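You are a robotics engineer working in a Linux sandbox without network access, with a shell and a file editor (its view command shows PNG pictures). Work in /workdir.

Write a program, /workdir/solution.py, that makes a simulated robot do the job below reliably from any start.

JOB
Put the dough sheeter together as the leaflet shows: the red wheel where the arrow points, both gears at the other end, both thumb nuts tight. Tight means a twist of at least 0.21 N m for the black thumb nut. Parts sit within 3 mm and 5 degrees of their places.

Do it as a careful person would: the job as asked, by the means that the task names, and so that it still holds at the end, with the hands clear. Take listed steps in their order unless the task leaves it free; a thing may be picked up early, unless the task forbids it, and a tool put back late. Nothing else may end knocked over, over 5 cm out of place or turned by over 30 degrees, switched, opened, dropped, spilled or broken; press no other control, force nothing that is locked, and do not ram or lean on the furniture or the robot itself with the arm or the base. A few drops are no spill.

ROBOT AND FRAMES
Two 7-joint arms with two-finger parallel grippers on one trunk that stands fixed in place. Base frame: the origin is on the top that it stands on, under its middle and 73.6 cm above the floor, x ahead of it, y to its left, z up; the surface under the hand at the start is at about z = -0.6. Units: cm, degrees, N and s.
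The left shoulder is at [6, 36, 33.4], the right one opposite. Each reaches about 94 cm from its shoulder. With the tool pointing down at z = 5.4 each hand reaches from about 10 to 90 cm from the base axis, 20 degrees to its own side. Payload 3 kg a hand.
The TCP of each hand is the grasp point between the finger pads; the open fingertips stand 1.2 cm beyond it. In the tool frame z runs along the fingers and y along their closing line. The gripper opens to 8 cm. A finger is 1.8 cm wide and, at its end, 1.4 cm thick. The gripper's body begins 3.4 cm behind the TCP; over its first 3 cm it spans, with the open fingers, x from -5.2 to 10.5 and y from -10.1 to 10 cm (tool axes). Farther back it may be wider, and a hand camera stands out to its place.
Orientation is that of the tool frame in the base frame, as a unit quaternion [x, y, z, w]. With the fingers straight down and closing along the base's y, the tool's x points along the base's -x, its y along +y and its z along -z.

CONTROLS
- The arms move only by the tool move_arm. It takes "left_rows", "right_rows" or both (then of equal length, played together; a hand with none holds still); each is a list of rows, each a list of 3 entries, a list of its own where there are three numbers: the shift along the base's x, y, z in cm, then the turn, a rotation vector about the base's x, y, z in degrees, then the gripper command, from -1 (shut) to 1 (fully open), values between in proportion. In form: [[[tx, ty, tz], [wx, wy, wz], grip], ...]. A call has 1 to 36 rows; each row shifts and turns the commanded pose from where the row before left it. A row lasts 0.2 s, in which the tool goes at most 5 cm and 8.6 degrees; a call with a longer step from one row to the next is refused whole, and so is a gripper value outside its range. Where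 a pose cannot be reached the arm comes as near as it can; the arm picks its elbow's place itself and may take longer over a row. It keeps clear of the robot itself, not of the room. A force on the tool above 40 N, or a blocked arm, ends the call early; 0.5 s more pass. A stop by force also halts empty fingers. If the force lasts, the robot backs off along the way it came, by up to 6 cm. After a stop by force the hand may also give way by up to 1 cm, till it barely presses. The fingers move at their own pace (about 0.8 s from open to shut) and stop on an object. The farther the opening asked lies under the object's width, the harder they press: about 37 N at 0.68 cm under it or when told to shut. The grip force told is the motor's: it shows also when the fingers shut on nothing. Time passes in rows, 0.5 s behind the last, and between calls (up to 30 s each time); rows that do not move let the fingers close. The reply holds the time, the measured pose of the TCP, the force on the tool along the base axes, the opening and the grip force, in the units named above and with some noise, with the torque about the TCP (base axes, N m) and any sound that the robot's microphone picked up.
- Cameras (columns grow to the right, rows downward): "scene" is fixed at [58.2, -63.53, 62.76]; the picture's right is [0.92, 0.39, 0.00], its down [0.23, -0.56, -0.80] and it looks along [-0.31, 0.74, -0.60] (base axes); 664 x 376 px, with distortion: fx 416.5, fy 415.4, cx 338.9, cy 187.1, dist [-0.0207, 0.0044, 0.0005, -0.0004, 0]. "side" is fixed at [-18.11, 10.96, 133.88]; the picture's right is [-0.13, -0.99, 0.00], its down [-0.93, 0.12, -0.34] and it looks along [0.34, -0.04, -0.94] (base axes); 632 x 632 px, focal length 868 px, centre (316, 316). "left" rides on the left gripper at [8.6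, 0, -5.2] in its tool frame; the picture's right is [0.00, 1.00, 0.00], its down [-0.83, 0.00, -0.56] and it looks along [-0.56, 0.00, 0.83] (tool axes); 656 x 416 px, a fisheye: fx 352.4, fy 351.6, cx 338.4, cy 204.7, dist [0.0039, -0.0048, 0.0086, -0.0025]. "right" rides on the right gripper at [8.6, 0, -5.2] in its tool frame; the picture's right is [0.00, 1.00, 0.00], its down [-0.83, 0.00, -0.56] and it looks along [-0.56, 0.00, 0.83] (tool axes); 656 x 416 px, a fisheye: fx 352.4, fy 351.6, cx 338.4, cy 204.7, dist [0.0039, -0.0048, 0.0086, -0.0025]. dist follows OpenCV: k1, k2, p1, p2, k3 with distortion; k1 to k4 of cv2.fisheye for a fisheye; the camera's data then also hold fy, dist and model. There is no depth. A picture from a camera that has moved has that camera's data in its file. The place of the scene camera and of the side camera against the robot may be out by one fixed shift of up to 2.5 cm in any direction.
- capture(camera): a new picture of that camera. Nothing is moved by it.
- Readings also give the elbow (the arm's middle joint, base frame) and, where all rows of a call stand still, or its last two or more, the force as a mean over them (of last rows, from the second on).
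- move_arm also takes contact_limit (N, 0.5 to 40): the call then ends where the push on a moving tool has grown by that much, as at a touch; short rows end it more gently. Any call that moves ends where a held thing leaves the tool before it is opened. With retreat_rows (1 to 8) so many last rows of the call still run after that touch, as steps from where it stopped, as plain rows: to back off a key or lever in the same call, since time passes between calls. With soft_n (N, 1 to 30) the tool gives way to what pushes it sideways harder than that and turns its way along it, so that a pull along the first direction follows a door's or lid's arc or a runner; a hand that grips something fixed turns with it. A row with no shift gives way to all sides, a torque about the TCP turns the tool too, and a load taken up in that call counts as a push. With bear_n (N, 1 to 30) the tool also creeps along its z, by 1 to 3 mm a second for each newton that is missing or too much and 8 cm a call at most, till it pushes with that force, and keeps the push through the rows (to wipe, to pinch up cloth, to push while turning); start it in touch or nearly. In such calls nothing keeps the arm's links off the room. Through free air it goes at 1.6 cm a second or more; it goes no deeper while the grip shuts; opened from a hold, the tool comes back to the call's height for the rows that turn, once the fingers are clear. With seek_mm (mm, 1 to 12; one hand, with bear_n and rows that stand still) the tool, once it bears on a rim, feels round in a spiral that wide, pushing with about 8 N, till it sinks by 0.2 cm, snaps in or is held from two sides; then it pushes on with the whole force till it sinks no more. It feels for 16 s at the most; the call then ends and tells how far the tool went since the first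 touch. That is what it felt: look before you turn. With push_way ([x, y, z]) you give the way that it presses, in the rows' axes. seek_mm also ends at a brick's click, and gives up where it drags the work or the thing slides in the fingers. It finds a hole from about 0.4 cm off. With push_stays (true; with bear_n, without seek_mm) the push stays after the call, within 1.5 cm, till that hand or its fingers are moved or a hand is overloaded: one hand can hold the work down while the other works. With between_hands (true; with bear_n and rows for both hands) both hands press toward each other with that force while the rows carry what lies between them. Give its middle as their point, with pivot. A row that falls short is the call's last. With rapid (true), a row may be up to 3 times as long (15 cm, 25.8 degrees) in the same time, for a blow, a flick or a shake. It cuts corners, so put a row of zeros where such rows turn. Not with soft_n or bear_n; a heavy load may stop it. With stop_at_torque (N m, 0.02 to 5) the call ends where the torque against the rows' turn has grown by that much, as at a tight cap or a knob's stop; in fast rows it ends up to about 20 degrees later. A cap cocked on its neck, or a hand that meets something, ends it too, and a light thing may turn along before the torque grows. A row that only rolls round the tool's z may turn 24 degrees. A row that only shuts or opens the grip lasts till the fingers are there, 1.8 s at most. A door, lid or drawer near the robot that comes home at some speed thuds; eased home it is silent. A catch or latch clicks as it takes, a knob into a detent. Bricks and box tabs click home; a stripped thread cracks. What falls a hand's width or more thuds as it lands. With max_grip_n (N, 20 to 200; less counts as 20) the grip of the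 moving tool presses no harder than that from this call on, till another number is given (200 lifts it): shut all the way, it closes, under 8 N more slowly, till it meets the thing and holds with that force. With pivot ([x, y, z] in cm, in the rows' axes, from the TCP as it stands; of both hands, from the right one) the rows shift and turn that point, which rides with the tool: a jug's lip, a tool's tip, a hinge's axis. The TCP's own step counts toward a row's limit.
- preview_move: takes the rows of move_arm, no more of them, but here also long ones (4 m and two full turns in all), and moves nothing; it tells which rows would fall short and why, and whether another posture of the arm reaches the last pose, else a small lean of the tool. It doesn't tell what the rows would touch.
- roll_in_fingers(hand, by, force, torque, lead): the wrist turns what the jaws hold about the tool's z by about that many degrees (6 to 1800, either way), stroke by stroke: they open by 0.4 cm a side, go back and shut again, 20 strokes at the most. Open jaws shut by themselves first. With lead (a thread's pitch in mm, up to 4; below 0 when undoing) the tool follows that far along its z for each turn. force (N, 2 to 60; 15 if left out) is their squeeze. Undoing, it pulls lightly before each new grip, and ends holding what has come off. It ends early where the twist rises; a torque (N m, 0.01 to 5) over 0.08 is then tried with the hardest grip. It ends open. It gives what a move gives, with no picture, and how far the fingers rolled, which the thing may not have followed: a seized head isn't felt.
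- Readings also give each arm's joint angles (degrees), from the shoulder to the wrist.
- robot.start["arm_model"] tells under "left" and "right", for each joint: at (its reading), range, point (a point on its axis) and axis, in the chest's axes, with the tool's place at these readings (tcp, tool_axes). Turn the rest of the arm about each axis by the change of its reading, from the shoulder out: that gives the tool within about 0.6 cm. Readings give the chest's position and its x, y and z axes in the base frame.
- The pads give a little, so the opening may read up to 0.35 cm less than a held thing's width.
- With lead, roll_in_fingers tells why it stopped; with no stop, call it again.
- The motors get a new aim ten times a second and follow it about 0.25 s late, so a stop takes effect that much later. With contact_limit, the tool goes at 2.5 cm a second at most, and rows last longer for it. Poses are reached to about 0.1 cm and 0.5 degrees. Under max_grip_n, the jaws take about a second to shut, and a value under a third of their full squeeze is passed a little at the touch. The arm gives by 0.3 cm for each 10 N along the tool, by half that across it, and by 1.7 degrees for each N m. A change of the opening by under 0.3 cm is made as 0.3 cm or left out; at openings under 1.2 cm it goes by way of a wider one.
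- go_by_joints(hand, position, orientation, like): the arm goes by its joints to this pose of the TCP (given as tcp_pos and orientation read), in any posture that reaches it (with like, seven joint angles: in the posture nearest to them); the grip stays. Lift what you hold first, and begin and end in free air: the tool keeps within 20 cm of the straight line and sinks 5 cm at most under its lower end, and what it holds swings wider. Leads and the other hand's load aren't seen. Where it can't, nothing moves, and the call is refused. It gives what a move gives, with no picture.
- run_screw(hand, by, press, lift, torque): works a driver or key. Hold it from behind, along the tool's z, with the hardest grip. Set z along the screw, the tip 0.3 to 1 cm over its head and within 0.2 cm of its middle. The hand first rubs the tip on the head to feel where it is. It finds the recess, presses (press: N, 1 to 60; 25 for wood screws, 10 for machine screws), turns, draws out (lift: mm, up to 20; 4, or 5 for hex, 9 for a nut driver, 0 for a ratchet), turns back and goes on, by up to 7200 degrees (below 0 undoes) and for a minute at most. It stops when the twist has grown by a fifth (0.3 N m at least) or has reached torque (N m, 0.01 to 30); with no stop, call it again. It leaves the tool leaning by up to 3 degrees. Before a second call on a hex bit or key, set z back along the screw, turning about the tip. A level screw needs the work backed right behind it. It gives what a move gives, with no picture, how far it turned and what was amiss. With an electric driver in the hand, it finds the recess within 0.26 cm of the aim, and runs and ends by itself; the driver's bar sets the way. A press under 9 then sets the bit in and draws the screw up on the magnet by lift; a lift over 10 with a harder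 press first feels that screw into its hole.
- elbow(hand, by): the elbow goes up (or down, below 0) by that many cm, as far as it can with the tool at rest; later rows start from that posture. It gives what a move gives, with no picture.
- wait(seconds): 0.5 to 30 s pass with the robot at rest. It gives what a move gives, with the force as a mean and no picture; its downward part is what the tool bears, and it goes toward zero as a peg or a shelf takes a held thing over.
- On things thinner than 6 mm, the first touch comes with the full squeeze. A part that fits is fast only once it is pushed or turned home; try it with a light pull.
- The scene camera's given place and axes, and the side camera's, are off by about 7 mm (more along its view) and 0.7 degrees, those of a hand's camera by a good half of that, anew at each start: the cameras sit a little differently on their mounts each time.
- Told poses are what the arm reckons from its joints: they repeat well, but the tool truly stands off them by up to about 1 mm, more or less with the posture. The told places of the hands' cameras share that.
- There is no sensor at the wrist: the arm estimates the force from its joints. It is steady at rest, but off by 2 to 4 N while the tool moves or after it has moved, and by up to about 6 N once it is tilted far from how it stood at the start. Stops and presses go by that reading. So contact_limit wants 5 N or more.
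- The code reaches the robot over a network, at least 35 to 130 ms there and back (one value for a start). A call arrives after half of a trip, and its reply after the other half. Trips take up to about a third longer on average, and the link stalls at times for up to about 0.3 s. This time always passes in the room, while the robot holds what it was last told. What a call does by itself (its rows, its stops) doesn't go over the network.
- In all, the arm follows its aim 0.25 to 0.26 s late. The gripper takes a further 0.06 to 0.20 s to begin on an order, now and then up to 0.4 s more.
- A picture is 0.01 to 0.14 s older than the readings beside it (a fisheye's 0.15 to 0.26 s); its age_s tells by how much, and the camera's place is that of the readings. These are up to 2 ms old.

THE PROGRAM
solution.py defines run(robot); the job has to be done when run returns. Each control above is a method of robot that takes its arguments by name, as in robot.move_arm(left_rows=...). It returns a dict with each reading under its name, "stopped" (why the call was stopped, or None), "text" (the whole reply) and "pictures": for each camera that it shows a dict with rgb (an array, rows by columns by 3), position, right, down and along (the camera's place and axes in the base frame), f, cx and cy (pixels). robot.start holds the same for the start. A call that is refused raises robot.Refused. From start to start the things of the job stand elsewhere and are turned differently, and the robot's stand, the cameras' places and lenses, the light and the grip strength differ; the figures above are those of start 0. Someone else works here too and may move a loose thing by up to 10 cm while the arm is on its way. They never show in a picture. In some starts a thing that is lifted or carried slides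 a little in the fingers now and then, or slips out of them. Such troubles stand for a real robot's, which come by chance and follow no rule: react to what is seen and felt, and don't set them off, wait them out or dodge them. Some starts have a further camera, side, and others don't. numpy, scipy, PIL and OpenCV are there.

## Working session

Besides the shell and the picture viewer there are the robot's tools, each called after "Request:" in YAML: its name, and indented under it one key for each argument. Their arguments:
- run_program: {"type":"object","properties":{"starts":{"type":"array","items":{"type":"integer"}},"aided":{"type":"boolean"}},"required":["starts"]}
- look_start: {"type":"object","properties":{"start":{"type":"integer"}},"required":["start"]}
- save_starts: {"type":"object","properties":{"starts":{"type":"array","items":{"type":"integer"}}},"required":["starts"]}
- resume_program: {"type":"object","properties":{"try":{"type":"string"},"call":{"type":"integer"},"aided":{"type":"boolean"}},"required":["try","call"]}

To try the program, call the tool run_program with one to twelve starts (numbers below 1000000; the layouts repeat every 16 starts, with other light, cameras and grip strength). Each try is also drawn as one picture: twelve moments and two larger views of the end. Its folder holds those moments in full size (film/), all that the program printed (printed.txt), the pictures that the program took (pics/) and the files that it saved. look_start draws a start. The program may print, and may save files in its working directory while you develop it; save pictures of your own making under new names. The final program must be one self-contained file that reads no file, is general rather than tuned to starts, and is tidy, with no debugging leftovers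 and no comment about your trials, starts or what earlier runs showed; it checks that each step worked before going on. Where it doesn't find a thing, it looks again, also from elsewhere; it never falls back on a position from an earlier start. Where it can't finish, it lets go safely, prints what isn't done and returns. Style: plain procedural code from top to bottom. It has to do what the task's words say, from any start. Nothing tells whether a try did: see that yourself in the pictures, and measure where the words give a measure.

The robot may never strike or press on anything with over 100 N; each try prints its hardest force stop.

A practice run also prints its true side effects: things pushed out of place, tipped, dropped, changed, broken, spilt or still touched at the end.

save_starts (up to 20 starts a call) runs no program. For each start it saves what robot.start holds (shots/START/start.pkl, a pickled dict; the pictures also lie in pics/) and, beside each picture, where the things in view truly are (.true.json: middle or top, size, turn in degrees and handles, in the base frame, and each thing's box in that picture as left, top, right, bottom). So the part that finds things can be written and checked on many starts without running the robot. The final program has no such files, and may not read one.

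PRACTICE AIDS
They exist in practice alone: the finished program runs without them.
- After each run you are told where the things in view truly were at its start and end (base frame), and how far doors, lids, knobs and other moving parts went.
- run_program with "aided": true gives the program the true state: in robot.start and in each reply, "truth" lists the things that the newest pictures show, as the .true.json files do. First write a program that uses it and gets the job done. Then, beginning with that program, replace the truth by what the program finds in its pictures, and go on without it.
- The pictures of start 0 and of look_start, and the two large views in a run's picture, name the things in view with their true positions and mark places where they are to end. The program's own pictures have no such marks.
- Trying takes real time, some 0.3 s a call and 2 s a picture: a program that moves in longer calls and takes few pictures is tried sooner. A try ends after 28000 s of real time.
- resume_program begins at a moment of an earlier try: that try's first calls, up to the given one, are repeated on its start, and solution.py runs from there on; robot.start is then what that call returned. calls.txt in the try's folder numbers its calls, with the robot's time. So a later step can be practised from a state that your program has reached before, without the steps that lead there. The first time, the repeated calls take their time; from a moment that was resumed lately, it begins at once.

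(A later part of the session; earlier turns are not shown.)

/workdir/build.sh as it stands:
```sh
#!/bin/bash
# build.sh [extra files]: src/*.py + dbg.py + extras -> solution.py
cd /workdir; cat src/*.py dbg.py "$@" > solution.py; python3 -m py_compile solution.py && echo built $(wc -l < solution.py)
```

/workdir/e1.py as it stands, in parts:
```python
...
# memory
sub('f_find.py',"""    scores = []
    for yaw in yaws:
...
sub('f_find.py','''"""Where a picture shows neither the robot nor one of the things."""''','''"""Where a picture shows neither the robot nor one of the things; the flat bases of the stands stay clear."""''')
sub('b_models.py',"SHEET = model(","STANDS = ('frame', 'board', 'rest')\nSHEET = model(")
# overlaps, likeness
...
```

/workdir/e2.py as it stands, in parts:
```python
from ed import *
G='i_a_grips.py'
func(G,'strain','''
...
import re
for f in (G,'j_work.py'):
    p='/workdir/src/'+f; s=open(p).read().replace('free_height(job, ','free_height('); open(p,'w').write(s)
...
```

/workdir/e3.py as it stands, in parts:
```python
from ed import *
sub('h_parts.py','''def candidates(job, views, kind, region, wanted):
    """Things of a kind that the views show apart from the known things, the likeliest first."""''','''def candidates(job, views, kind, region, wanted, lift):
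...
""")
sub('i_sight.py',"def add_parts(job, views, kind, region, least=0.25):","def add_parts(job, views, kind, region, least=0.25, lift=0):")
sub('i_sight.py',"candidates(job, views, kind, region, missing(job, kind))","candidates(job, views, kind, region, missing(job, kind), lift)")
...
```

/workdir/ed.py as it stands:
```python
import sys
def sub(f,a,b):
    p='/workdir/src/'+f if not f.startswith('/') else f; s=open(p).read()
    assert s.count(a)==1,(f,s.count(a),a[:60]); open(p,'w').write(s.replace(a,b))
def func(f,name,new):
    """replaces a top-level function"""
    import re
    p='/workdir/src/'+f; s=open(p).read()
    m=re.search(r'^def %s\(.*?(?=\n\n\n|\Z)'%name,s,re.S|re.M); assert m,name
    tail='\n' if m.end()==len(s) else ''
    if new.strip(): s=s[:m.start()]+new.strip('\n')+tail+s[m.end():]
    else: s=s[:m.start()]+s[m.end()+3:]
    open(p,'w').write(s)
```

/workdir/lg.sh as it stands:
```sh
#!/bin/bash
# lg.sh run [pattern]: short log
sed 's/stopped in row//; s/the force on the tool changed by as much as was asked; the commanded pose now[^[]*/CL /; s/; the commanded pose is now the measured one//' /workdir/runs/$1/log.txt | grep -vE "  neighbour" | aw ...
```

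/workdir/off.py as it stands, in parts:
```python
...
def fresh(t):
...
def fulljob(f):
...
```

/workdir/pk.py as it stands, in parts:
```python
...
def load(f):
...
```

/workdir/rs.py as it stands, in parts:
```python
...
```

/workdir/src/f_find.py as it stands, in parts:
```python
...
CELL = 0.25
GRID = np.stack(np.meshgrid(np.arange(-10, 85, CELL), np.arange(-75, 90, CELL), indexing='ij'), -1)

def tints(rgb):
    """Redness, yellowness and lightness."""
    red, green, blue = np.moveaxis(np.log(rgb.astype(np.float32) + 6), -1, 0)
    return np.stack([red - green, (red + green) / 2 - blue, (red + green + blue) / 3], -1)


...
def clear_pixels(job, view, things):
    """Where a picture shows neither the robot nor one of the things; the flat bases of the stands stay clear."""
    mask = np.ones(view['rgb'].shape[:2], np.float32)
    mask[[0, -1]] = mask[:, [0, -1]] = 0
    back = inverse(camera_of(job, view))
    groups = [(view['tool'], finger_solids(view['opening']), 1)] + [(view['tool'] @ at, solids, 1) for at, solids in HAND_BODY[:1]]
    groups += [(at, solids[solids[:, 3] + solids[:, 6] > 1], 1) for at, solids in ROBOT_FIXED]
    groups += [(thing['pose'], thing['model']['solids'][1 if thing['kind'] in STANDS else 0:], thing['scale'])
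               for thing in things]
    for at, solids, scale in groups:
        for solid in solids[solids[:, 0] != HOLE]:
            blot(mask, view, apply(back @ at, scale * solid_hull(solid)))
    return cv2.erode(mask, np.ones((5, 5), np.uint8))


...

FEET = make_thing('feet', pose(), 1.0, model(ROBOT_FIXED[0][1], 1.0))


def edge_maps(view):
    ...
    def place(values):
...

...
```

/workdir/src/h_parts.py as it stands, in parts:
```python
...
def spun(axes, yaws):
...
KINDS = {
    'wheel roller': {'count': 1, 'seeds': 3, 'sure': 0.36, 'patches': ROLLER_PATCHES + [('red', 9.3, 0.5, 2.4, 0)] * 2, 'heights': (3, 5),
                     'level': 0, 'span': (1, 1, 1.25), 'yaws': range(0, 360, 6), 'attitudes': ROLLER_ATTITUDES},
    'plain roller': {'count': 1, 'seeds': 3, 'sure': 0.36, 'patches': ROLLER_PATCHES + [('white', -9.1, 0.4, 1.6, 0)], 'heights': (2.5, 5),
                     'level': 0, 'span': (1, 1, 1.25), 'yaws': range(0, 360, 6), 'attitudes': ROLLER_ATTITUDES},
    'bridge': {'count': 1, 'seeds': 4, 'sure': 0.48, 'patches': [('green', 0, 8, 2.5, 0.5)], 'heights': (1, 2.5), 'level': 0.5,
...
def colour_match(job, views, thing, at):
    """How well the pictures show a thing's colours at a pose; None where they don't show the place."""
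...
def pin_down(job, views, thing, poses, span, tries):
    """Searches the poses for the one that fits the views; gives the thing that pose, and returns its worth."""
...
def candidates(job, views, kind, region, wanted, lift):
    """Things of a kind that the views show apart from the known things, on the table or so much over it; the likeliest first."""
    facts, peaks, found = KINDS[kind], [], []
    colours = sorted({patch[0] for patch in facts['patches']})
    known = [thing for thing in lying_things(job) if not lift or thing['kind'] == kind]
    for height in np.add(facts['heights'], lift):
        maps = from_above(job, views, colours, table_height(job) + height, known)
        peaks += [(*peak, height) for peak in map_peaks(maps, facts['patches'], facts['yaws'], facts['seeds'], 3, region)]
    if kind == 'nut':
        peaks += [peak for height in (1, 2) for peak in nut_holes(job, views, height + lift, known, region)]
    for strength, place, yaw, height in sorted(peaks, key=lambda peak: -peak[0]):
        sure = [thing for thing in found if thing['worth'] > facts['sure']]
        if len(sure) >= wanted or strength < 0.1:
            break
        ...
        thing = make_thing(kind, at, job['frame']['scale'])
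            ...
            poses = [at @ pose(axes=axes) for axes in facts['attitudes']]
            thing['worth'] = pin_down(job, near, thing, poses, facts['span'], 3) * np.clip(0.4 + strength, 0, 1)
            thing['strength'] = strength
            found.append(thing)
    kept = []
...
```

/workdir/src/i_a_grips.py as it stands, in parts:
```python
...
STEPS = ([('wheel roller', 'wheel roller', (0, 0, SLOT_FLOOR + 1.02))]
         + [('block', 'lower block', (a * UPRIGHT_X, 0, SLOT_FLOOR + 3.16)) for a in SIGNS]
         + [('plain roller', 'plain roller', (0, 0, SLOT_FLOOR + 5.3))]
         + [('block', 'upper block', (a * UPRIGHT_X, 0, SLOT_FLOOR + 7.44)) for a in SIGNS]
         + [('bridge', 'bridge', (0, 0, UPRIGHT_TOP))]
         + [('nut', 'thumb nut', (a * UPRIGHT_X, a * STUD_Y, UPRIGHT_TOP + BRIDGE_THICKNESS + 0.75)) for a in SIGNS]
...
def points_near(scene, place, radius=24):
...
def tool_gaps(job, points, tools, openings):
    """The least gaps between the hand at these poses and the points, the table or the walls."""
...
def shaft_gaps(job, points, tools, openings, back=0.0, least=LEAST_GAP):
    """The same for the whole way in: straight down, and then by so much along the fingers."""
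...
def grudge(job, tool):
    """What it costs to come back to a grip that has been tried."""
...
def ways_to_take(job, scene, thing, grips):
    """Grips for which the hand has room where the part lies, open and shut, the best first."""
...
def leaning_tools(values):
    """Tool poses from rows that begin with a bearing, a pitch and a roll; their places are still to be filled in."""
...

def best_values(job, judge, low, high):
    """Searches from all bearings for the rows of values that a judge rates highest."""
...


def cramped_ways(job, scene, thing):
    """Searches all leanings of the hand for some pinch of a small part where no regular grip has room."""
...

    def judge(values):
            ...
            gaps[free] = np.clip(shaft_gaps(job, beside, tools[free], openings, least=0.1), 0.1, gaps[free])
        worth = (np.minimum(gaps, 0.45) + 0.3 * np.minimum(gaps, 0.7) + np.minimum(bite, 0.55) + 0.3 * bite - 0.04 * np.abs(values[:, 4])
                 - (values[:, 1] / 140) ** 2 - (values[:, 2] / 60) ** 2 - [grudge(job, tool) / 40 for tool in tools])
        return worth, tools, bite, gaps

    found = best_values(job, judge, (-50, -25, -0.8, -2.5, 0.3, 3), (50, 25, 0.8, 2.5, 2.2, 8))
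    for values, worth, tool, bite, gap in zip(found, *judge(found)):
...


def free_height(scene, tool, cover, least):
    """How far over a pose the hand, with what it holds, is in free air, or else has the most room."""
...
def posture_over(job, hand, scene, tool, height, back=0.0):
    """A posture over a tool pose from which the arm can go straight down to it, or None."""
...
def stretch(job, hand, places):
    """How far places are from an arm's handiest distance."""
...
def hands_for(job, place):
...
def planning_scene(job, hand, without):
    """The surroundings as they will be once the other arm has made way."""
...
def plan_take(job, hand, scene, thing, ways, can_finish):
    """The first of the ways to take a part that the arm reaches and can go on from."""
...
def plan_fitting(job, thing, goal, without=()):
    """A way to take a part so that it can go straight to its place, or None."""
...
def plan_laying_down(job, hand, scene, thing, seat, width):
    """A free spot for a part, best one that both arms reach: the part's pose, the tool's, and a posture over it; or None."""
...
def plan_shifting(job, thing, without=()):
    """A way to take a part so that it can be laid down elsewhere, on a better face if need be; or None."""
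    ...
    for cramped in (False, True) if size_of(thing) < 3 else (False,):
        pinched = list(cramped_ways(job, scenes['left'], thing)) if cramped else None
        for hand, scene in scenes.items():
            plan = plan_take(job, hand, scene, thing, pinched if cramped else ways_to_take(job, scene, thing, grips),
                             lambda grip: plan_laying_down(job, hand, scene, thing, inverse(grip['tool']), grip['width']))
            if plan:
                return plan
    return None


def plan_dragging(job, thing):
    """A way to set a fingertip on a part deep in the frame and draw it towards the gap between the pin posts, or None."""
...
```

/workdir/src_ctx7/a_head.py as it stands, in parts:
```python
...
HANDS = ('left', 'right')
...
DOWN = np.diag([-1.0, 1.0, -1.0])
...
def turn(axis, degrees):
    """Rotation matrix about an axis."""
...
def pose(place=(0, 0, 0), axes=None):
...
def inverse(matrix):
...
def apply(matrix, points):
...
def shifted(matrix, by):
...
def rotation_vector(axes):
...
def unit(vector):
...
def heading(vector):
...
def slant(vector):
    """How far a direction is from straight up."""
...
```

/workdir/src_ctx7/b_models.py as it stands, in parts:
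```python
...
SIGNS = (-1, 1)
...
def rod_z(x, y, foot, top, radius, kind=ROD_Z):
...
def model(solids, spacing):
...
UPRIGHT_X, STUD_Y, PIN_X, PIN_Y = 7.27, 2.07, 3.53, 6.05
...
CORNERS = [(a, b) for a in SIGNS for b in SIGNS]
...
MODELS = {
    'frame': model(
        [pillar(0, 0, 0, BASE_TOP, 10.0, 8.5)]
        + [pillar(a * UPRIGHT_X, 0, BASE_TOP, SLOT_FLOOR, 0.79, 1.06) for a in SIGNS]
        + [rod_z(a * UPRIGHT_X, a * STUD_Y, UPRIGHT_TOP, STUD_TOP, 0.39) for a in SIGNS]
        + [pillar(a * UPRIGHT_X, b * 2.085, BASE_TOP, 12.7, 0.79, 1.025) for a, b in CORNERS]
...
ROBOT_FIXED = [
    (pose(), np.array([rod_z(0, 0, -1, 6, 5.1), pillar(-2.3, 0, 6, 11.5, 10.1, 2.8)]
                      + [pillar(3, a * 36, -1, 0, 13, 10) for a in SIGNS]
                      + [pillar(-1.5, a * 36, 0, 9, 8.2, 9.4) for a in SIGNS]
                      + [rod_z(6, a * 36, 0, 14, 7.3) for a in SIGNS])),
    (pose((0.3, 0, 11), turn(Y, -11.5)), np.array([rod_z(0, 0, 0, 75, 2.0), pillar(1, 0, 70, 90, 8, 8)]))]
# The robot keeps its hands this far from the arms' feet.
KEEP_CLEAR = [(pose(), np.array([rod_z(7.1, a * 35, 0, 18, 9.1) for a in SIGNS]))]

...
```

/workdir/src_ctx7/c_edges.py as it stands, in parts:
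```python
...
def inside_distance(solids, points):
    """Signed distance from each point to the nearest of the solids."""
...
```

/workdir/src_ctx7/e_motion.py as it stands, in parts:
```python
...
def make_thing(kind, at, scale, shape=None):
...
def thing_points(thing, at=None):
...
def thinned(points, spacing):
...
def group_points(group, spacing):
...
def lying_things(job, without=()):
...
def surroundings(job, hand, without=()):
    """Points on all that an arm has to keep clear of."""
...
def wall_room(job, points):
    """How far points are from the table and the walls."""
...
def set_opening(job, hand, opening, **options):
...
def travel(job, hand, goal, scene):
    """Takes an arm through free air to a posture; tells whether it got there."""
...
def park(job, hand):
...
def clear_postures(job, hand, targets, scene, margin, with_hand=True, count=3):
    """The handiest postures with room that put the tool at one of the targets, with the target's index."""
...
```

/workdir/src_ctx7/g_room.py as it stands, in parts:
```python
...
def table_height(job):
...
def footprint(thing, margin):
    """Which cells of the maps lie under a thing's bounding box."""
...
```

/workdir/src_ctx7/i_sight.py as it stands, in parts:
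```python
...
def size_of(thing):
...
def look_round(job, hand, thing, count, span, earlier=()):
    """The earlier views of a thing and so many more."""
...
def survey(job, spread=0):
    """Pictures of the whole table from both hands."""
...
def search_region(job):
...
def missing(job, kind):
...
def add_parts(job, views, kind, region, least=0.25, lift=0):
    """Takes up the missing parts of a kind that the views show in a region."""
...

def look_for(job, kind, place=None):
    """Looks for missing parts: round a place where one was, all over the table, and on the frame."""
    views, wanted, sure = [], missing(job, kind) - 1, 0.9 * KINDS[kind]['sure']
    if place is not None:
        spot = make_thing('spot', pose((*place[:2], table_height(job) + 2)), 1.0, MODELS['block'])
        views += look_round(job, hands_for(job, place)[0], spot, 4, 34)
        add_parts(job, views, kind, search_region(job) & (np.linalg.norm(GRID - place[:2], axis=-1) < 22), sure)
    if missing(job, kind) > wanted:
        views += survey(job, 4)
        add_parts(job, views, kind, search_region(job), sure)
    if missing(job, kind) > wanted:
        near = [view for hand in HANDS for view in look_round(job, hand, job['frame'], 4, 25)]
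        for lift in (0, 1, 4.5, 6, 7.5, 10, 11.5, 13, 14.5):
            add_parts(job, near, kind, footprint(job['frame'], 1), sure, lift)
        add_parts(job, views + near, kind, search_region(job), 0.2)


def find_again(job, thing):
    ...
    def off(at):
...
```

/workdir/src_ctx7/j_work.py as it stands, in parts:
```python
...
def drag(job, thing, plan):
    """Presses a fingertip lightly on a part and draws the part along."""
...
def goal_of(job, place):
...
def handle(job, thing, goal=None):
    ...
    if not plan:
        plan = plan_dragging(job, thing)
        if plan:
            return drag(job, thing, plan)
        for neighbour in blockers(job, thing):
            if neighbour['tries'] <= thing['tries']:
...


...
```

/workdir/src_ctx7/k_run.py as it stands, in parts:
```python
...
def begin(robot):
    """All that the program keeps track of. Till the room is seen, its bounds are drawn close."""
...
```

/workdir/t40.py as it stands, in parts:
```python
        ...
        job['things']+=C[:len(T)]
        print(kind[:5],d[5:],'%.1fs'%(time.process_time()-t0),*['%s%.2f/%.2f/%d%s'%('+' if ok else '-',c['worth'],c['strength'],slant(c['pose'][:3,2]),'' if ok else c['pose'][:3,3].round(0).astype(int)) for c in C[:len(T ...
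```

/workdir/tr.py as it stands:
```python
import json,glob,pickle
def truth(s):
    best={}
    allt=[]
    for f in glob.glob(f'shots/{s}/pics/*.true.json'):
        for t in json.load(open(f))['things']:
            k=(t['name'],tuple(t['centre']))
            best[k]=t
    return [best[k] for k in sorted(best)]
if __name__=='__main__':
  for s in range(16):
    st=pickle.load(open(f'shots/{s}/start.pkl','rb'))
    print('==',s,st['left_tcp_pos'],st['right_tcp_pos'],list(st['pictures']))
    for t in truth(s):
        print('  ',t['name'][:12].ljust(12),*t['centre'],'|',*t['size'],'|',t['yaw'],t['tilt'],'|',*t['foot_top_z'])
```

```bash
cd /workdir && export OMP_NUM_THREADS=1 && python3 - <<'E'
from ed import *
sub('h_parts.py',"""            thing['worth'] = pin_down(job, near, thing, poses, facts['span'], 3) * np.clip(0.4 + strength, 0, 1)
""","""            worth = pin_down(job, near, thing, poses, facts['span'], 3)
            witnesses = sum(colour_match(job, [view], thing, thing['pose']) is not None for view in near)
            thing['worth'] = worth * min(1, 0.4 + strength) * min(1, 0.25 + 0.2 * witnesses)
            thing['witnesses'] = witnesses
""")
sub('f_find.py',"""FEET = make_thing('feet', pose(), 1.0, model(ROBOT_FIXED[0][1], 1.0))

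""","")
sub('f_find.py',"""

def tints(rgb):""","""FEET = make_thing('feet', pose(), 1.0, model([*ROBOT_FIXED[0][1], *(rod_z(6, a * 36, 14, 40, 6.2) for a in SIGNS)], 1.0))


def tints(rgb):""")
sub('f_find.py',"""    groups += [(at, solids[solids[:, 3] + solids[:, 6] > 1], 1) for at, solids in ROBOT_FIXED]
""","""    feet = FEET['model']['solids']
    groups += [(pose(), feet[feet[:, 3] > 0], 1), (*ROBOT_FIXED[1], 1)]
""")
E
sed -n 1,14p src/f_find.py; grep -n -A3 "fitting things to pictures" src/f_find.py
sed -i "s/'%s%.2f\/%.2f\/%d%s'%('+' if ok else '-',c\['worth'\],c\['strength'\],/'%s%.2f\/%.2f\/w%d\/%d%s'%('+' if ok else '-',c['worth'],c['strength'],c['witnesses'],/" t40.py
python3 t40.py 0 > v/o0.txt & python3 t40.py 1 > v/o1.txt; wait; sort v/o0.txt v/o1.txt | grep -E "^nut| -0|/w[0-3]"
```

```text
# ---------------------------------------------------------------- colours seen from above

CELL = 0.25
GRID = np.stack(np.meshgrid(np.arange(-10, 85, CELL), np.arange(-75, 90, CELL), indexing='ij'), -1)
FEET = make_thing('feet', pose(), 1.0, model([*ROBOT_FIXED[0][1], *(rod_z(6, a * 36, 14, 40, 6.2) for a in SIGNS)], 1.0))


def tints(rgb):
    """Redness, yellowness and lightness."""
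    red, green, blue = np.moveaxis(np.log(rgb.astype(np.float32) + 6), -1, 0)
    return np.stack([red - green, (red + green) / 2 - blue, (red + green + blue) / 3], -1)

117:# ---------------------------------------------------------------- fitting things to pictures
118-
119-
120-def edge_maps(view):
nut 020_start0 14.2s +0.53/0.83/w6/2 +0.47/0.63/w6/5
nut 020_start10 1.8s +0.64/0.85/w6/1 +0.57/0.90/w6/32
nut 020_start11 14.1s +0.54/0.83/w6/12 +0.43/0.83/w6/6
nut 020_start12 1.9s +0.58/0.87/w6/0 +0.52/0.96/w6/2
nut 020_start14 2.1s +0.58/0.90/w6/2 +0.51/0.81/w6/28
nut 020_start7 1.9s +0.55/0.89/w6/3 +0.53/0.88/w6/3
nut 020_start8 2.0s +0.52/0.85/w6/7 +0.49/0.87/w6/44
nut 020_start9 2.0s +0.67/0.88/w6/0 +0.60/0.86/w6/1
nut 021_start0 1.8s +0.56/0.82/w6/2 +0.53/0.86/w6/0
nut 021_start1 16.0s +0.63/0.88/w6/0 +0.41/0.91/w6/15 -0.27/0.35/w1/131[-1 48  2]
nut 021_start11 1.8s +0.58/0.86/w6/9 +0.49/0.83/w6/3
nut 021_start13 14.5s +0.65/0.87/w6/1 +0.39/0.85/w6/1 -0.27/0.59/w6/26[ 8 27  1]
nut 021_start14 15.2s +0.56/0.91/w6/0 +0.47/0.81/w6/36 -0.28/0.67/w5/115[  8 -27   1] -0.26/0.57/w6/5[ 15 -27   0]
nut 021_start15 1.7s +0.63/0.91/w6/2 +0.54/0.86/w6/1
nut 021_start2 1.9s +0.60/0.88/w6/2 +0.58/0.88/w6/1
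nut 021_start3 2.3s +0.61/0.81/w6/2 +0.57/0.69/w6/4
nut 021_start4 10.7s +0.43/0.70/w4/2 -0.27/0.66/w4/49[14 35  1] -0.26/0.54/w4/49[10 28  0]
nut 021_start4 13.7s +0.37/0.66/w6/15 -0.34/0.56/w6/87[ 36 -12   2] -0.26/0.60/w4/111[ -3 -25   1]
nut 021_start4 15.0s +0.43/0.89/w5/2 -0.26/0.53/w3/20[ -1 -54   0] -0.25/0.44/w3/35[26 58  0]
nut 021_start4 3.3s +0.58/0.91/w6/1 +0.48/0.64/w6/3 -0.30/0.69/w6/20[  8 -27   1]
nut 021_start7 1.9s +0.61/0.89/w6/2 +0.56/0.92/w6/1
plate 021_start13 4.7s +0.52/0.62/w6/0 +0.40/0.78/w6/1 -0.34/0.53/w6/0[18 44  0]
```

```bash
cd /workdir && export OMP_NUM_THREADS=1 && python3 - <<'E'
from ed import *
func('i_sight.py','look_for','''
def look_for(job, kind, place=None):
    """Looks for missing parts: round a place where one was, all over the table, and on the frame."""
    views, wanted, sure = [], missing(job, kind) - 1, KINDS[kind]['sure']
    if place is not None:
        spot = make_thing('spot', pose((*place[:2], table_height(job) + 2)), 1.0, MODELS['block'])
        views += look_round(job, hands_for(job, place)[0], spot, 4, 34)
        add_parts(job, views, kind, search_region(job) & (np.linalg.norm(GRID - place[:2], axis=-1) < 22), 0.8 * sure)
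    if missing(job, kind) > wanted:
        views += survey(job, 4)
        add_parts(job, views, kind, search_region(job), 0.75 * sure)
    if missing(job, kind) > wanted:
        near = [view for hand in HANDS for view in look_round(job, hand, job['frame'], 4, 25)]
        for lift in (0, 1, 4.5, 6, 7.5, 10, 11.5, 13, 14.5):
            add_parts(job, near, kind, footprint(job['frame'], 1), 0.85 * sure, lift)
        add_parts(job, views + near, kind, search_region(job), 0.2)
''')
sub('b_models.py',"rod_z(7.1, a * 35, 0, 18, 9.1)","rod_z(6, a * 36, 0, 18, 10.1)")
E
cat > t41.py <<'E'
"""map of places where a lone part gets no plan"""
exec(open('/workdir/off.py').read())
def debug(*a): pass
job=fulljob('runs/021_start13/c01.pkl'); job['things']=[t for t in job['things'] if t['kind'] in('frame','leaflet')]
print(job['bounds'], job['leaflet']['pose'][:3,3])
rng=np.random.default_rng(int(sys.argv[2])); base=list(job['things'])
fixed=cKDTree(np.concatenate([group_points([(a,s[s[:,3]>0]) for a,s in ROBOT_FIXED],0.6)]+[thing_points(t) for t in base]))
out=[]
for kind in sys.argv[1].split(','):
  n=0
  while n<int(sys.argv[3]):
    face=np.eye(3) if kind!='wheel roller' else turn(Y,-4)
    t=make_thing(kind,pose((rng.uniform(0,74),rng.uniform(-58,63),0),turn(Z,rng.uniform(0,360))@face),job['frame']['scale'])
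    t['pose'][2,3]=table_height(job)-thing_points(t)[:,2].min(); P=thing_points(t)
    gap=min(fixed.query(P)[0].min(),wall_room(job,P+50*Z).min())
    if gap<0.6 or gap>7 or any(inside_distance(o['model']['solids'],apply(inverse(o['pose']),P[::7])/o['scale']).min()<-0.7 for o in base+[FEET]): continue
    if footprint(job['leaflet'],0)[tuple(((t['pose'][:2,3]-GRID[0,0])/CELL).astype(int))] or (t['pose'][0,3]>60 and abs(t['pose'][1,3])<22): continue
    if t['pose'][0,3]<10 and abs(t['pose'][1,3])>40: continue
    n+=1; job['things']=base+[t]; t['tries']=3; t0=time.process_time()
    goal=goal_of(job,[s for s in STEPS if s[0]==kind][0][2])
    res='fit' if plan_fitting(job,t,goal) else 'shift' if plan_shifting(job,t) else 'drag' if plan_dragging(job,t) else 'NONE'
    r=np.hypot(t['pose'][0,3]-6,abs(t['pose'][1,3])-36)
    print(kind,res,t['pose'][:2,3].round(1),'yaw %d gap %.1f wall %.1f r %.1f  %.1fs'%(heading(t['pose'][:3,0]),gap,wall_room(job,P+50*Z).min(),r,time.process_time()-t0),flush=True)
E
(timeout 560 python3 t41.py nut,plate,"wheel roller" 0 50 > v/o0.txt &  timeout 560 python3 t41.py block,bridge,"plain roller" 1 50 > v/o1.txt; wait); cat v/o0.txt v/o1.txt | awk '{print $1,$2,($2=="roller"?$3:"")}' | sort | uniq -c; grep -hE "NONE|drag" v/o0.txt v/o1.txt
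```

```text
      2 [ 0.03 
      2 [ 1. 
      2 [-0.03 -1. 
      2 [[ 0. 
      7 block NONE 
     26 block fit 
     17 block shift 
      4 bridge NONE 
     35 bridge fit 
     11 bridge shift 
     11 nut NONE 
     20 nut fit 
     19 nut shift 
     11 plain roller NONE
     32 plain roller fit
      7 plain roller shift
      3 plate NONE 
     47 plate fit 
      4 wheel roller NONE
     42 wheel roller fit
      4 wheel roller shift
nut NONE [13.  46.4] yaw -165 gap 4.0 wall 15.3 r 12.6  8.9s
nut NONE [72.6 25. ] yaw -125 gap 1.0 wall 1.0 r 67.5  2.3s
nut NONE [14.8 56. ] yaw 131 gap 5.7 wall 5.7 r 21.8  8.2s
nut NONE [68.6 59.1] yaw 5 gap 0.7 wall 0.7 r 66.8  2.1s
nut NONE [11.  59.7] yaw -39 gap 2.2 wall 2.2 r 24.2  6.9s
nut NONE [36.2 60.2] yaw -80 gap 0.8 wall 0.8 r 38.7  6.9s
nut NONE [13.5 58.5] yaw -71 gap 3.2 wall 3.2 r 23.8  7.4s
nut NONE [69.1 24.8] yaw -63 gap 1.8 wall 4.5 r 64.1  2.4s
nut NONE [14.1 46.4] yaw -156 gap 4.6 wall 15.3 r 13.2  10.6s
nut NONE [14.4 56.3] yaw 58 gap 5.4 wall 5.4 r 22.0  8.1s
nut NONE [14.5 59.6] yaw -118 gap 2.1 wall 2.1 r 25.1  7.0s
plate NONE [20.3 55.5] yaw 9 gap 3.8 wall 3.8 r 24.2  1.8s
plate NONE [14.7 54.5] yaw 71 gap 2.9 wall 2.9 r 20.4  1.1s
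plate NONE [ 15.7 -42.3] yaw 45 gap 1.4 wall 12.1 r 11.5  1.5s
wheel roller NONE [ 67.5 -39.4] yaw 93 gap 2.3 wall 2.3 r 61.6  4.0s
wheel roller NONE [ 26.  -53.1] yaw -6 gap 3.2 wall 3.2 r 26.3  4.1s
wheel roller NONE [ 3.6 21.4] yaw -11 gap 1.6 wall 38.6 r 14.8  5.8s
wheel roller NONE [ 3.6 21.4] yaw 4 gap 3.1 wall 37.8 r 14.8  5.8s
block NONE [ 14.2 -48.1] yaw -52 gap 6.3 wall 10.1 r 14.6  8.1s
block NONE [ 20.3 -57.1] yaw -127 gap 1.3 wall 1.3 r 25.5  7.7s
block NONE [ 67. -56.] yaw 109 gap 3.6 wall 3.6 r 64.2  3.1s
block NONE [ 28.5 -55.6] yaw 29 gap 3.0 wall 3.0 r 29.9  9.4s
block NONE [10.2 61. ] yaw 0 gap 0.8 wall 0.8 r 25.4  6.9s
block NONE [15.8 36.2] yaw 100 gap 1.1 wall 25.5 r 9.8  3.6s
block NONE [21.2 56.6] yaw -13 gap 4.7 wall 4.7 r 25.6  10.2s
bridge NONE [24.2 56.3] yaw -12 gap 2.4 wall 2.4 r 27.2  0.7s
bridge NONE [69.2 51.1] yaw -102 gap 1.9 wall 1.9 r 65.0  0.5s
bridge NONE [ 13.  -49.4] yaw 26 gap 3.7 wall 4.4 r 15.1  0.8s
bridge NONE [16.9 35.4] yaw -106 gap 0.7 wall 19.4 r 10.9  0.8s
plain roller NONE [61.2 55. ] yaw -14 gap 2.6 wall 2.6 r 58.4  4.3s
plain roller NONE [17.3 51.4] yaw 100 gap 4.2 wall 4.2 r 19.1  9.5s
plain roller NONE [ 58.6 -55.4] yaw 14 gap 1.4 wall 1.4 r 56.1  4.3s
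plain roller NONE [ 15.  -46.9] yaw 49 gap 4.7 wall 5.1 r 14.1  7.2s
plain roller NONE [68.9 37.5] yaw 72 gap 3.2 wall 3.2 r 63.0  4.7s
plain roller NONE [25.3 55.8] yaw -156 gap 1.4 wall 1.4 r 27.6  4.8s
plain roller NONE [66.6 53.9] yaw -35 gap 0.9 wall 0.9 r 63.2  4.2s
plain roller NONE [51.  54.1] yaw 176 gap 5.7 wall 5.7 r 48.5  4.2s
plain roller NONE [12.1 47.7] yaw 153 gap 2.6 wall 11.5 r 13.2  7.4s
plain roller NONE [ 22.6 -53.7] yaw -20 gap 3.0 wall 3.0 r 24.2  5.0s
plain roller NONE [ 15.9 -49.7] yaw -95 gap 2.7 wall 2.9 r 16.9  7.3s
```

```bash
cd /workdir && export OMP_NUM_THREADS=1 && python3 - <<'E'
exec(open('/workdir/off.py').read())
for s in range(16):
    f=sorted(glob.glob('runs/0*_start%d/c01.pkl'%s))[-1]
    job=pickle.load(open(f,'rb')); [fresh(t) for t in job['things']]
    st=pickle.load(open(f'shots/{s}/start.pkl','rb'))
    parts=[t for t in job['things'] if t['kind'] in KINDS]
    out=[]
    for b in job['bounds'][1:]:
        d=[(b[3]-(thing_points(t)@b[:3]).max(),t['kind']) for t in parts]; out.append('%5.1f %-12s'%min(d))
    print(s,job['bounds'][:,3],*out,st['pictures']['scene']['position'])
E
```

```text
0 [ 0.83 72.   62.   60.5 ]  22.2 plate         20.6 bridge        28.0 plain roller [ 58.2  -63.53  62.76]
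1 [ 0.3  75.   54.25 68.5 ]  14.5 plate         19.0 block         21.6 plain roller [ 29.45 -65.21  87.4 ]
2 [ 0.3  74.25 54.5  68.  ]  12.2 plate         27.9 plate         24.4 plate        [ 11.78 -71.79  89.05]
3 [ 0.76 74.   62.5  61.  ]  15.3 plate         12.6 block         23.2 plain roller [ 19.11 -74.56  70.49]
4 [ 0.58 74.5  56.25 66.  ]  12.0 plate         25.9 bridge         0.8 nut          [-12.7   28.37  86.1 ]
5 [ 0.38 74.75 64.   58.25]  11.0 plate         23.1 bridge        24.6 plain roller [ 39.68 -50.08  89.98]
6 [ 1.11 74.   74.   50.86]   6.9 plate         18.4 block         27.8 plain roller [-16.48 -35.23  83.64]
7 [ 0.41 70.75 61.25 61.25]  10.6 bridge        21.6 nut           32.2 plain roller [ 36.5  -96.74  88.75]
8 [ 0.6  70.75 67.75 54.25]  12.7 plate         21.3 block         22.4 plain roller [ 41.13 -62.5   73.2 ]
9 [ 0.6  71.25 67.25 55.5 ]   9.9 block         17.9 bridge        23.1 plate        [ 57.32 -61.48  75.83]
10 [ 0.93 71.5  79.25 50.95]  19.6 plate         14.4 block         26.7 plain roller [-23.15 -26.98  92.01]
11 [-0.01 74.5  64.25 58.25]  14.5 plate         20.5 block         34.1 plain roller [-29.39 -37.53  80.43]
12 [ 0.9  74.   55.   67.75]  15.8 plate         14.5 block         19.9 plate        [ 13.3  -79.12  80.82]
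13 [ 1.03 74.   63.5  59.5 ]  16.1 block         12.3 plate         27.3 plain roller [ 43.78 -87.03 100.94]
14 [ 0.66 73.25 72.75 50.93]  10.6 plate         16.4 nut           25.2 plain roller [-13.55 -29.64  84.88]
15 [ 0.74 72.   65.5  56.75]  12.0 plate         14.9 block         15.3 wheel roller [ 58.14 -46.2   90.97]
```

```bash
cd /workdir && export OMP_NUM_THREADS=1 && python3 - <<'E'
from ed import *
sub('i_a_grips.py','''def best_values(''','''def overreach(arm, tools):
    """How much too near to the shoulder, or too far from it, the wrist is at these tool poses."""
    spans = np.linalg.norm(tools[:, :3, 3] - 25 * tools[:, :3, 2] - arm['point'][1], axis=1)
    return np.maximum(0, np.abs(spans - 55) - 20)


def best_values(''')
sub('i_a_grips.py','''        worth = (np.minimum(gaps, 0.45) + 0.3 * np.minimum(gaps, 0.7) + np.minimum(bite, 0.55) + 0.3 * bite - 0.04 * np.abs(values[:, 4])
                 - (values[:, 1] / 140) ** 2 - (values[:, 2] / 60) ** 2 - [grudge(job, tool) / 40 for tool in tools])''',
'''        worth = (np.minimum(gaps, 0.45) + 0.3 * np.minimum(gaps, 0.7) + np.minimum(bite, 0.55) + 0.3 * bite
                 - 0.04 * np.abs(values[:, 4]) - (values[:, 1] / 140) ** 2 - (values[:, 2] / 60) ** 2
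                 - 0.05 * overreach(scene['arm'], tools) - [grudge(job, tool) / 40 for tool in tools])''')
sub('i_a_grips.py',"(-50, -25, -0.8, -2.5, 0.3, 3), (50, 25, 0.8, 2.5, 2.2, 8)","(-55, -25, -0.8, -2.5, 0.3, 3), (55, 25, 0.8, 2.5, 2.2, 8)")
sub('i_a_grips.py','''        pinched = list(cramped_ways(job, scenes['left'], thing)) if cramped else None
        for hand, scene in scenes.items():
            plan = plan_take(job, hand, scene, thing, pinched if cramped else ways_to_take(job, scene, thing, grips),
                             lambda grip: plan_laying_down(job, hand, scene, thing, inverse(grip['tool']), grip['width']))
''','''        for hand, scene in scenes.items():
            ways = cramped_ways(job, scene, thing) if cramped else ways_to_take(job, scene, thing, grips)
            plan = plan_take(job, hand, scene, thing, ways,
                             lambda grip: plan_laying_down(job, hand, scene, thing, inverse(grip['tool']), grip['width']))
''')
func('i_a_grips.py','plan_dragging','''
def way_out(job, thing):
    """Where a small part may be drawn to: out between the frame's pin posts, or else towards more room."""
    frame, points = job['frame'], thinned(thing_points(thing), 0.6)
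    x, y, _ = apply(inverse(frame['pose']), thing['pose'][:3, 3])
    if abs(x) < UPRIGHT_X and abs(y) < 4.5:
        return frame['pose'][:3, :2] @ (-x, (np.copysign(5.5, y) if abs(x) < 1.3 else np.clip(y, -2.4, 2.4)) - y)
    others = np.concatenate([thing_points(other) for other in lying_things(job, [thing]) + [FEET]])
    low, tall = (cKDTree(others[others[:, 2] > least, :2]) for least in (max(points[:, 2].min(), 0) + 0.3, 5))

    def room_after(way):
        swept = np.concatenate([points + share * way for share in np.linspace(0.15, 1, 8)])
        end = thing['pose'][:3, 3] + way
        return (min(tall.query(end[:2])[0], wall_room(job, end + 50 * Z)) - 0.5 * min(stretch(job, hand, end) for hand in HANDS)
                + 100 * min(low.query(swept[:, :2])[0].min(), 0.5))

    return max((5 * axes[:, 0] for axes in spun([np.eye(3)], range(0, 360, 15))), key=room_after)


def plan_dragging(job, hand, thing):
    """A way to set a fingertip on a small part that can't be taken and to draw it out, or None."""
    top, way = np.r_[thing['pose'][:2, 3], thing_points(thing)[:, 2].max()], way_out(job, thing)
    scene = planning_scene(job, hand, [thing])
    points = thinned(points_near(scene, top), 0.3)

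    def judge(values):
        tools = leaning_tools(values)
        tips = np.array([(0.8 * a, 5.3 * b, 1.2) for a, b in CORNERS]) @ tools[:, :3, :3].transpose(0, 2, 1)
        tools[:, :3, 3] = top + values[:, 3:4] * unit(way) - tips[np.arange(len(tips)), tips[..., 2].argmin(1)]
        gaps = shaft_gaps(job, points, tools, 8, least=0.1)
        for part in (0.5, 1):
            moved = tools.copy()
            moved[:, :3, 3] += part * values[:, 4:5] * way
            gaps = np.minimum(gaps, np.maximum(0.1, tool_gaps(job, points, moved, 8)))
        worth = (np.minimum(gaps, 0.5) + 0.2 * gaps + 0.35 * values[:, 4] * (gaps > 0.1)
                 - 0.1 * values[:, 3] - 0.4 * np.maximum(0, values[:, 3] - 0.3) - (values[:, 1] / 100) ** 2
                 - 0.03 * np.maximum(0, 5 - np.abs(values[:, 2])) - 0.08 * overreach(scene['arm'], tools)
                 - [grudge(job, tool) / 40 for tool in tools])
        return worth, tools, gaps

    found = best_values(job, judge, (-60, -22, -0.4, 0.3), (60, 22, 1.0 if thing['kind'] == 'nut' else 0.5, 1))
    for values, _, tool, gap in zip(found, *judge(found)):
        debug('dragging', round(gap, 2), values.round(1), way)
        gap = min(gap, shaft_gaps(job, points, [shifted(tool, values[4] * way)], 8)[0])
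        height = free_height(scene, tool, scene['cover'], 7.5)
        joints = posture_over(job, hand, scene, tool, height)
        if joints is not None and gap > max(0.1, 0.3 - 0.03 * thing['tries']):
            return {'hand': hand, 'joints': joints, 'height': height, 'tool': tool, 'drag': values[4] * way}
    return None
''')
sub('j_work.py','''        plan = plan_dragging(job, thing)
        if plan:
            return drag(job, thing, plan)
''','''        for hand in hands_for(job, thing['pose'][:3, 3]) if size_of(thing) < 3 else ():
            plan = plan_dragging(job, hand, thing)
            if plan:
                return drag(job, thing, plan)
''')
E
cat > t42.py <<'E'
"""small parts round the left foot"""
exec(open('/workdir/off.py').read())
def debug(*a): pass
job=fulljob('runs/021_start13/c01.pkl'); job['things']=[t for t in job['things'] if t['kind'] in('frame','leaflet')]
base=list(job['things']); kind=sys.argv[1]; rng=np.random.default_rng(0)
for b in range(-100,70,20):
    line='%4d'%b
    for r in (9.3,9.8,10.5,11.5,12.5,14,16,19):
        t=make_thing(kind,pose((6,36,0)+r*turn(Z,b)[:,0],turn(Z,rng.uniform(0,360))),job['frame']['scale'])
        t['pose'][2,3]=table_height(job)-thing_points(t)[:,2].min(); job['things']=base+[t]; t['tries']=4
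        goal=goal_of(job,[s for s in STEPS if s[0]==kind][0][2])
        p=plan_fitting(job,t,goal) or plan_shifting(job,t) or plan_dragging(job,'left',t) or plan_dragging(job,'right',t)
        line+='  %-12s'%(('drag' if 'drag' in p else 'fit' if 'ways' in p['grip'] else 'cramp' if 'aside' in p else 'shift')+p['hand'][0].upper()+'%d'%slant(-p['tool'][:3,2])+('>%d'%heading(p['drag']) if 'drag' in p else '') if p else '-')
    print(line,flush=True)
E
(timeout 570 python3 t42.py nut > v/o0.txt &  timeout 570 python3 t42.py block > v/o1.txt; wait); cat v/o0.txt v/o1.txt
```

```text
-100  -             dragL54>-135  dragL53>-90   crampR32      shiftR29      shiftR19      shiftR10      shiftR10    
 -80  -             -             crampR35      crampR34      shiftR29      shiftR19      shiftR10      shiftR10    
 -60  -             dragL60>-59   crampR55      crampR35      shiftL50      shiftR19      shiftR10      fitR0       
 -40  -             -             dragL53>-59   crampR34      crampR33      shiftR19      shiftR10      fitR0       
 -20  -             -             crampL55      crampR32      shiftR30      shiftR19      fitR0         fitR0       
   0  -             -             crampR51      crampR33      shiftR30      shiftR20      shiftR10      fitR0       
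  20  -             -             crampL55      crampR33      shiftR30      shiftR29      shiftR29      shiftR19    
  40  -             -             dragL60>0     crampL54      crampL49      shiftL50      shiftL40      shiftL40    
  60  -             -             -             -             dragL58>44    dragL55>45    crampL46      crampL47    
-100  -             -             dragL62>-90   crampR32      shiftR29      fitR29        fitR20        shiftR19    
 -80  -             -             crampR36      crampR34      shiftR29      fitR19        shiftR10      fitR10      
 -60  -             -             crampR55      crampR37      fitR29        fitR19        fitR10        fitR10      
 -40  -             -             dragL60>-59   crampR37      shiftR50      fitR19        fitR10        shiftR0     
 -20  -             -             crampR37      crampR33      shiftR30      shiftR19      shiftR0       fitR10      
   0  -             -             crampL55      crampR35      shiftR30      shiftR40      fitR10        fitR10      
  20  -             -             crampL55      crampR36      shiftL50      shiftL50      fitL40        fitR19      
  40  -             -             dragL60>0     crampL55      crampL51      crampL46      shiftL40      crampL33    
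```

```bash
cd /workdir && export OMP_NUM_THREADS=1 && cat > x_guard2.py <<'E'

def run(robot):
    job = begin(robot)
    park(job, 'left'); job['bounds'][0, 3] = -10
    chance = np.random.default_rng(1)
    out = []
    hand = 'right'
    for flip in (0, 180):
      start = pose((24, 16, 20), turn(Z, -50 + flip) @ DOWN)
      scene = surroundings(job, hand)
      found = clear_postures(job, hand, [start], scene, 1)
      if not found or not travel(job, hand, found[0][0], scene):
          continue
      for opening in (8, 3.5, 0):
        set_opening(job, hand, opening)
        for trial in range(20):
            bearing = chance.uniform(-90, -20)
            away = turn(Z, bearing)[:, 0]
            axes = turn(np.cross(Z, turn(Z, bearing + chance.normal(0, 10))[:, 0]), chance.choice([40, 50, 60])) @ turn(Z, bearing + flip + chance.uniform(-10, 10)) @ DOWN
            far = pose(np.r_[6, 36, 2.0] + 16 * away, axes) @ pose((0, chance.choice([0, 1, -1]) * (opening / 2 + 0.7), 0))
            first = [[(far[:3, 3] - job['aim'][hand][:3, 3]).tolist(), rotation_vector(far[:3, :3] @ job['aim'][hand][:3, :3].T).tolist(), job['grip'][hand]]]
            rows = first + [[(-0.25 * away).tolist(), [0, 0, 0], job['grip'][hand]]] * 35
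            reply = robot.preview_move(**{hand + '_rows': rows})
            out.append((opening, far, away, reply['text']))
    _pickle.dump(out, open('guard.pkl', 'wb'))
E
./build.sh x_guard2.py
```

```text
built 2556
```

Request:
resume_program:
  try: "021_start4"
  call: 1

```text
start 4: the program crashed; ended at 6 s after 0 calls; force stops 0; side effects: none; picture: runs/023_start4/film.png
truly, at the start (base frame, cm): wheel roller middle [32.7, -41.1, 2.2], turned 149.0 degrees; plain roller middle [36.7, -24.9, 4.2], turned -58.0 degrees; brass block middle [29.1, 6.5, 1.2], turned 15.0 degrees; brass block middle [15.1, 3.0, 0.4], turned 5.0 degrees; brass block middle [45.8, 12.1, 0.4], turned -26.0 degrees; brass block middle [35.6, -0.7, 1.2], turned 168.0 degrees; green bridge middle [37.6, 25.2, 2.4], turned -85.0 degrees; white feed plate middle [47.6, 27.6, 0.5], turned 98.0 degrees; white feed plate middle [59.4, -29.9, 0.5], turned -42.0 degrees; black thumb nut middle [12.3, 24.7, 0.1], turned 15.0 degrees; black thumb nut middle [19.2, -8.8, 0.1], turned -115.0 degrees; leaflet middle [63.0, 0.7, 12.2], turned -84.0 degrees; roller rest middle [33.2, -27.9, 1.8], turned -58.0 degrees
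truly, at the end (base frame, cm): wheel roller middle [32.7, -41.1, 2.2], turned 149.0 degrees; plain roller middle [36.7, -24.9, 4.2], turned -58.0 degrees; brass block middle [29.1, 6.5, 1.2], turned 15.0 degrees; brass block middle [15.1, 3.0, 0.4], turned 5.0 degrees; brass block middle [45.8, 12.1, 0.4], turned -26.0 degrees; brass block middle [35.6, -0.7, 1.2], turned 168.0 degrees; green bridge middle [37.6, 25.2, 2.4], turned -85.0 degrees; white feed plate middle [47.6, 27.6, 0.5], turned 98.0 degrees; white feed plate middle [59.4, -29.9, 0.5], turned -42.0 degrees; black thumb nut middle [12.3, 24.7, 0.1], turned 15.0 degrees; black thumb nut middle [19.2, -8.8, 0.1], turned -115.0 degrees; leaflet middle [63.0, 0.7, 12.2], turned -84.0 degrees; roller rest middle [33.2, -27.9, 1.8], turned -58.0 degrees
Traceback (most recent call last):
  File "solution.py", line 2534, in run
    job = begin(robot)
  File "solution.py", line 2481, in begin
    return _begin(robot)
  File "solution.py", line 2344, in begin
    job['told mounts'] = {hand: inverse(job['aim'][hand]) @ make_view(robot.start['pictures'][hand], hand, pose(), 8)['tool']
                                                                      ~~~~~~~~~~~~~~~~~~~~~~~^^^^^^
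KeyError: 'left'
```

```bash
cd /workdir && export OMP_NUM_THREADS=1 && ./lg.sh 021_start4 | awk '/checkpoint 16/{f=1} f' | grep -v candidate | head -40; sed -i 's/; job\[.bounds.\]\[0, 3\] = -10//' x_guard2.py; python3 rs.py 021_start4 1 x_guard2.py
```

```text
[1338  189] == checkpoint 16 step 8 clock 1266.9 MB 343
[1350  191] inspect nut ['v171', 'v172'] 0.59 [12.24 24.67  0.05] [ 0.15 -0.12  0.16] [-0. -0.  1.]
[1361  201] cramped 1.34 0.7 0.58 [ 93.2 -29.1   0.1  -0.2   0.1   1.6   5.6]
[1361  201] cramped 1.33 0.6 0.64 [ 95.  -29.8   0.2  -0.2   0.    1.7   7.8]
[1361  201] plan nut right shift -1.3 tilt 29 [ 0.11 -0.92  1.35] 5.6 12.0 0
[1371  202] still there v173 0.54 1.0 [0.12 0.15 0.  ] 0.0
[1376  202] still there v174 0.17 1.0 [-0.01  0.35  0.  ] 0.0
[1376  202] take right False [1.46 0.03 2.6 ]
[1379  202] == checkpoint 17 step 8 clock 1314.7 MB 343
[1395  205] inspect nut ['v175', 'v176', 'v177'] 0.24 [13.05 25.62  0.8 ] [0.7  0.8  0.76] [ 0.03 -0.7   0.71]
[1530  262] == checkpoint 18 step 8 clock 1471.7 MB 343
[1540  263] inspect nut ['v202', 'v203', 'v204'] 0.47 [13.84 30.35  0.09] [ 0.32  0.04 -0.15] [-0.03  0.15  0.99]
[1544  267] cramped 0.55 1.0 -0.2 [148.7 -22.1   0.2  -0.7   0.3   0.9   6.8]
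[1544  267] cramped 0.5 0.8 -0.12 [317.   45.4   0.1   0.4   0.8   1.5   6.1]
[1544  267] no plan nut
[1546  267] == checkpoint 19 step 8 clock 1492.8 MB 343
[1555  269] inspect nut ['v205', 'v206', 'v207'] 0.39 [13.86 30.29  0.17] [ 0.02 -0.06  0.09] [-0.03  0.1   0.99]
[1559  273] cramped 0.57 1.0 -0.2 [146.6 -21.4   0.2  -0.7  -0.    1.    6.1]
[1559  273] cramped 0.51 0.9 -0.14 [-24.5  44.3   2.2   0.5  -0.7   1.5   7.1]
[1559  273] no plan nut
[1561  273] == checkpoint 20 step 8 clock 1511.7 MB 343
[1566  273] inspect nut ['v208', 'v209'] 0.52 [13.75 30.22  0.05] [-0.12 -0.08 -0.12] [-0.1   0.06  0.99]
[1570  277] cramped 0.51 0.79 -0.13 [320.8  43.5  -5.1   0.2  -0.    1.5   7.4]
[1570  277] cramped 0.49 0.85 -0.2 [323.5  22.2  -3.7   0.8  -0.6   1.2   6.3]
[1570  277] no plan nut
[1572  277] == checkpoint 21 step 8 clock 1524.1 MB 343
[1580  279] inspect nut ['v210', 'v211', 'v212'] 0.44 [13.87 30.26  0.09] [0.13 0.04 0.04] [-0.  0.  1.]
[1584  283] cramped 0.53 0.98 -0.21 [329.9  21.7  -4.2   0.8  -0.3   1.2   6.9]
[1584  283] cramped 0.48 0.94 -0.2 [319.5  42.5  -0.7   0.5   0.1   1.5   4.9]
[1584  283] no plan nut
[1585  283] == checkpoint 22 step 8 clock 1541.2 MB 343
[1591  284] inspect nut ['v213', 'v214'] 0.51 [13.78 30.23  0.06] [-0.09 -0.03 -0.03] [-0.08  0.07  0.99]
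[1595  287] cramped 0.48 0.99 -0.2 [309.3  45.2  -2.5   0.2  -0.    1.3   4.5]
[1595  287] cramped 0.47 1.0 -0.2 [324.9  48.7   1.4  -0.3  -0.    1.    3. ]
[1595  287] no plan nut
[1596  287] == checkpoint 23 step 8 clock 1554.8 MB 343
[1603  289] inspect nut ['v215', 'v216'] 0.5 [13.87 30.19  0.11] [ 0.09 -0.04  0.05] [-0.  0.  1.]
[1607  293] cramped 0.51 0.74 -0.1 [318.7  41.8   0.8   0.4   1.1   1.6   6.5]
[1607  293] cramped 0.48 1.0 -0.2 [294.4  43.9  -2.7   0.3  -0.2   1.3   6. ]
[1607  293] no plan nut
built 2560
try 021_start4 call 48 clock 111.7 111.7
```

Request:
resume_program:
  try: "021_start4"
  call: 48

```text
start 4: the program ran to its end; ended at 134 s after 128 calls; force stops 0; side effects: none; picture: runs/024_start4/film.png
truly, at the start (base frame, cm): wheel roller middle [32.7, -41.1, 2.2], turned 149.0 degrees; plain roller middle [36.7, -24.9, 4.2], turned -58.0 degrees; brass block middle [29.1, 6.5, 1.2], turned 15.0 degrees; brass block middle [15.1, 3.0, 0.4], turned 5.0 degrees; brass block middle [45.8, 12.1, 0.4], turned -26.0 degrees; brass block middle [35.6, -0.7, 1.2], turned 168.0 degrees; green bridge middle [37.6, 25.2, 2.4], turned -85.0 degrees; white feed plate middle [47.6, 27.6, 0.5], turned 98.0 degrees; white feed plate middle [59.4, -29.9, 0.5], turned -42.0 degrees; black thumb nut middle [12.3, 24.7, 0.1], turned 15.0 degrees; black thumb nut middle [19.2, -8.8, 0.1], turned -115.0 degrees; leaflet middle [63.0, 0.7, 12.2], turned -84.0 degrees; roller rest middle [33.2, -27.9, 1.8], turned -58.0 degrees
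truly, at the end (base frame, cm): wheel roller middle [32.7, -41.1, 2.2], turned 149.0 degrees; plain roller middle [36.7, -24.9, 4.2], turned -58.0 degrees; brass block middle [29.1, 6.5, 1.2], turned 15.0 degrees; brass block middle [15.1, 3.0, 0.4], turned 5.0 degrees; brass block middle [45.8, 12.1, 0.4], turned -26.0 degrees; brass block middle [35.6, -0.7, 1.2], turned 168.0 degrees; green bridge middle [37.6, 25.2, 2.4], turned -85.0 degrees; white feed plate middle [47.6, 27.6, 0.5], turned 98.0 degrees; white feed plate middle [59.4, -29.9, 0.5], turned -42.0 degrees; black thumb nut middle [12.3, 24.7, 0.1], turned 15.0 degrees; black thumb nut middle [19.2, -8.8, 0.1], turned -115.0 degrees; sheeter parts board middle [31.3, 24.7, 0.2], turned -85.0 degrees; leaflet middle [63.0, 0.7, 12.2], turned -84.0 degrees
```

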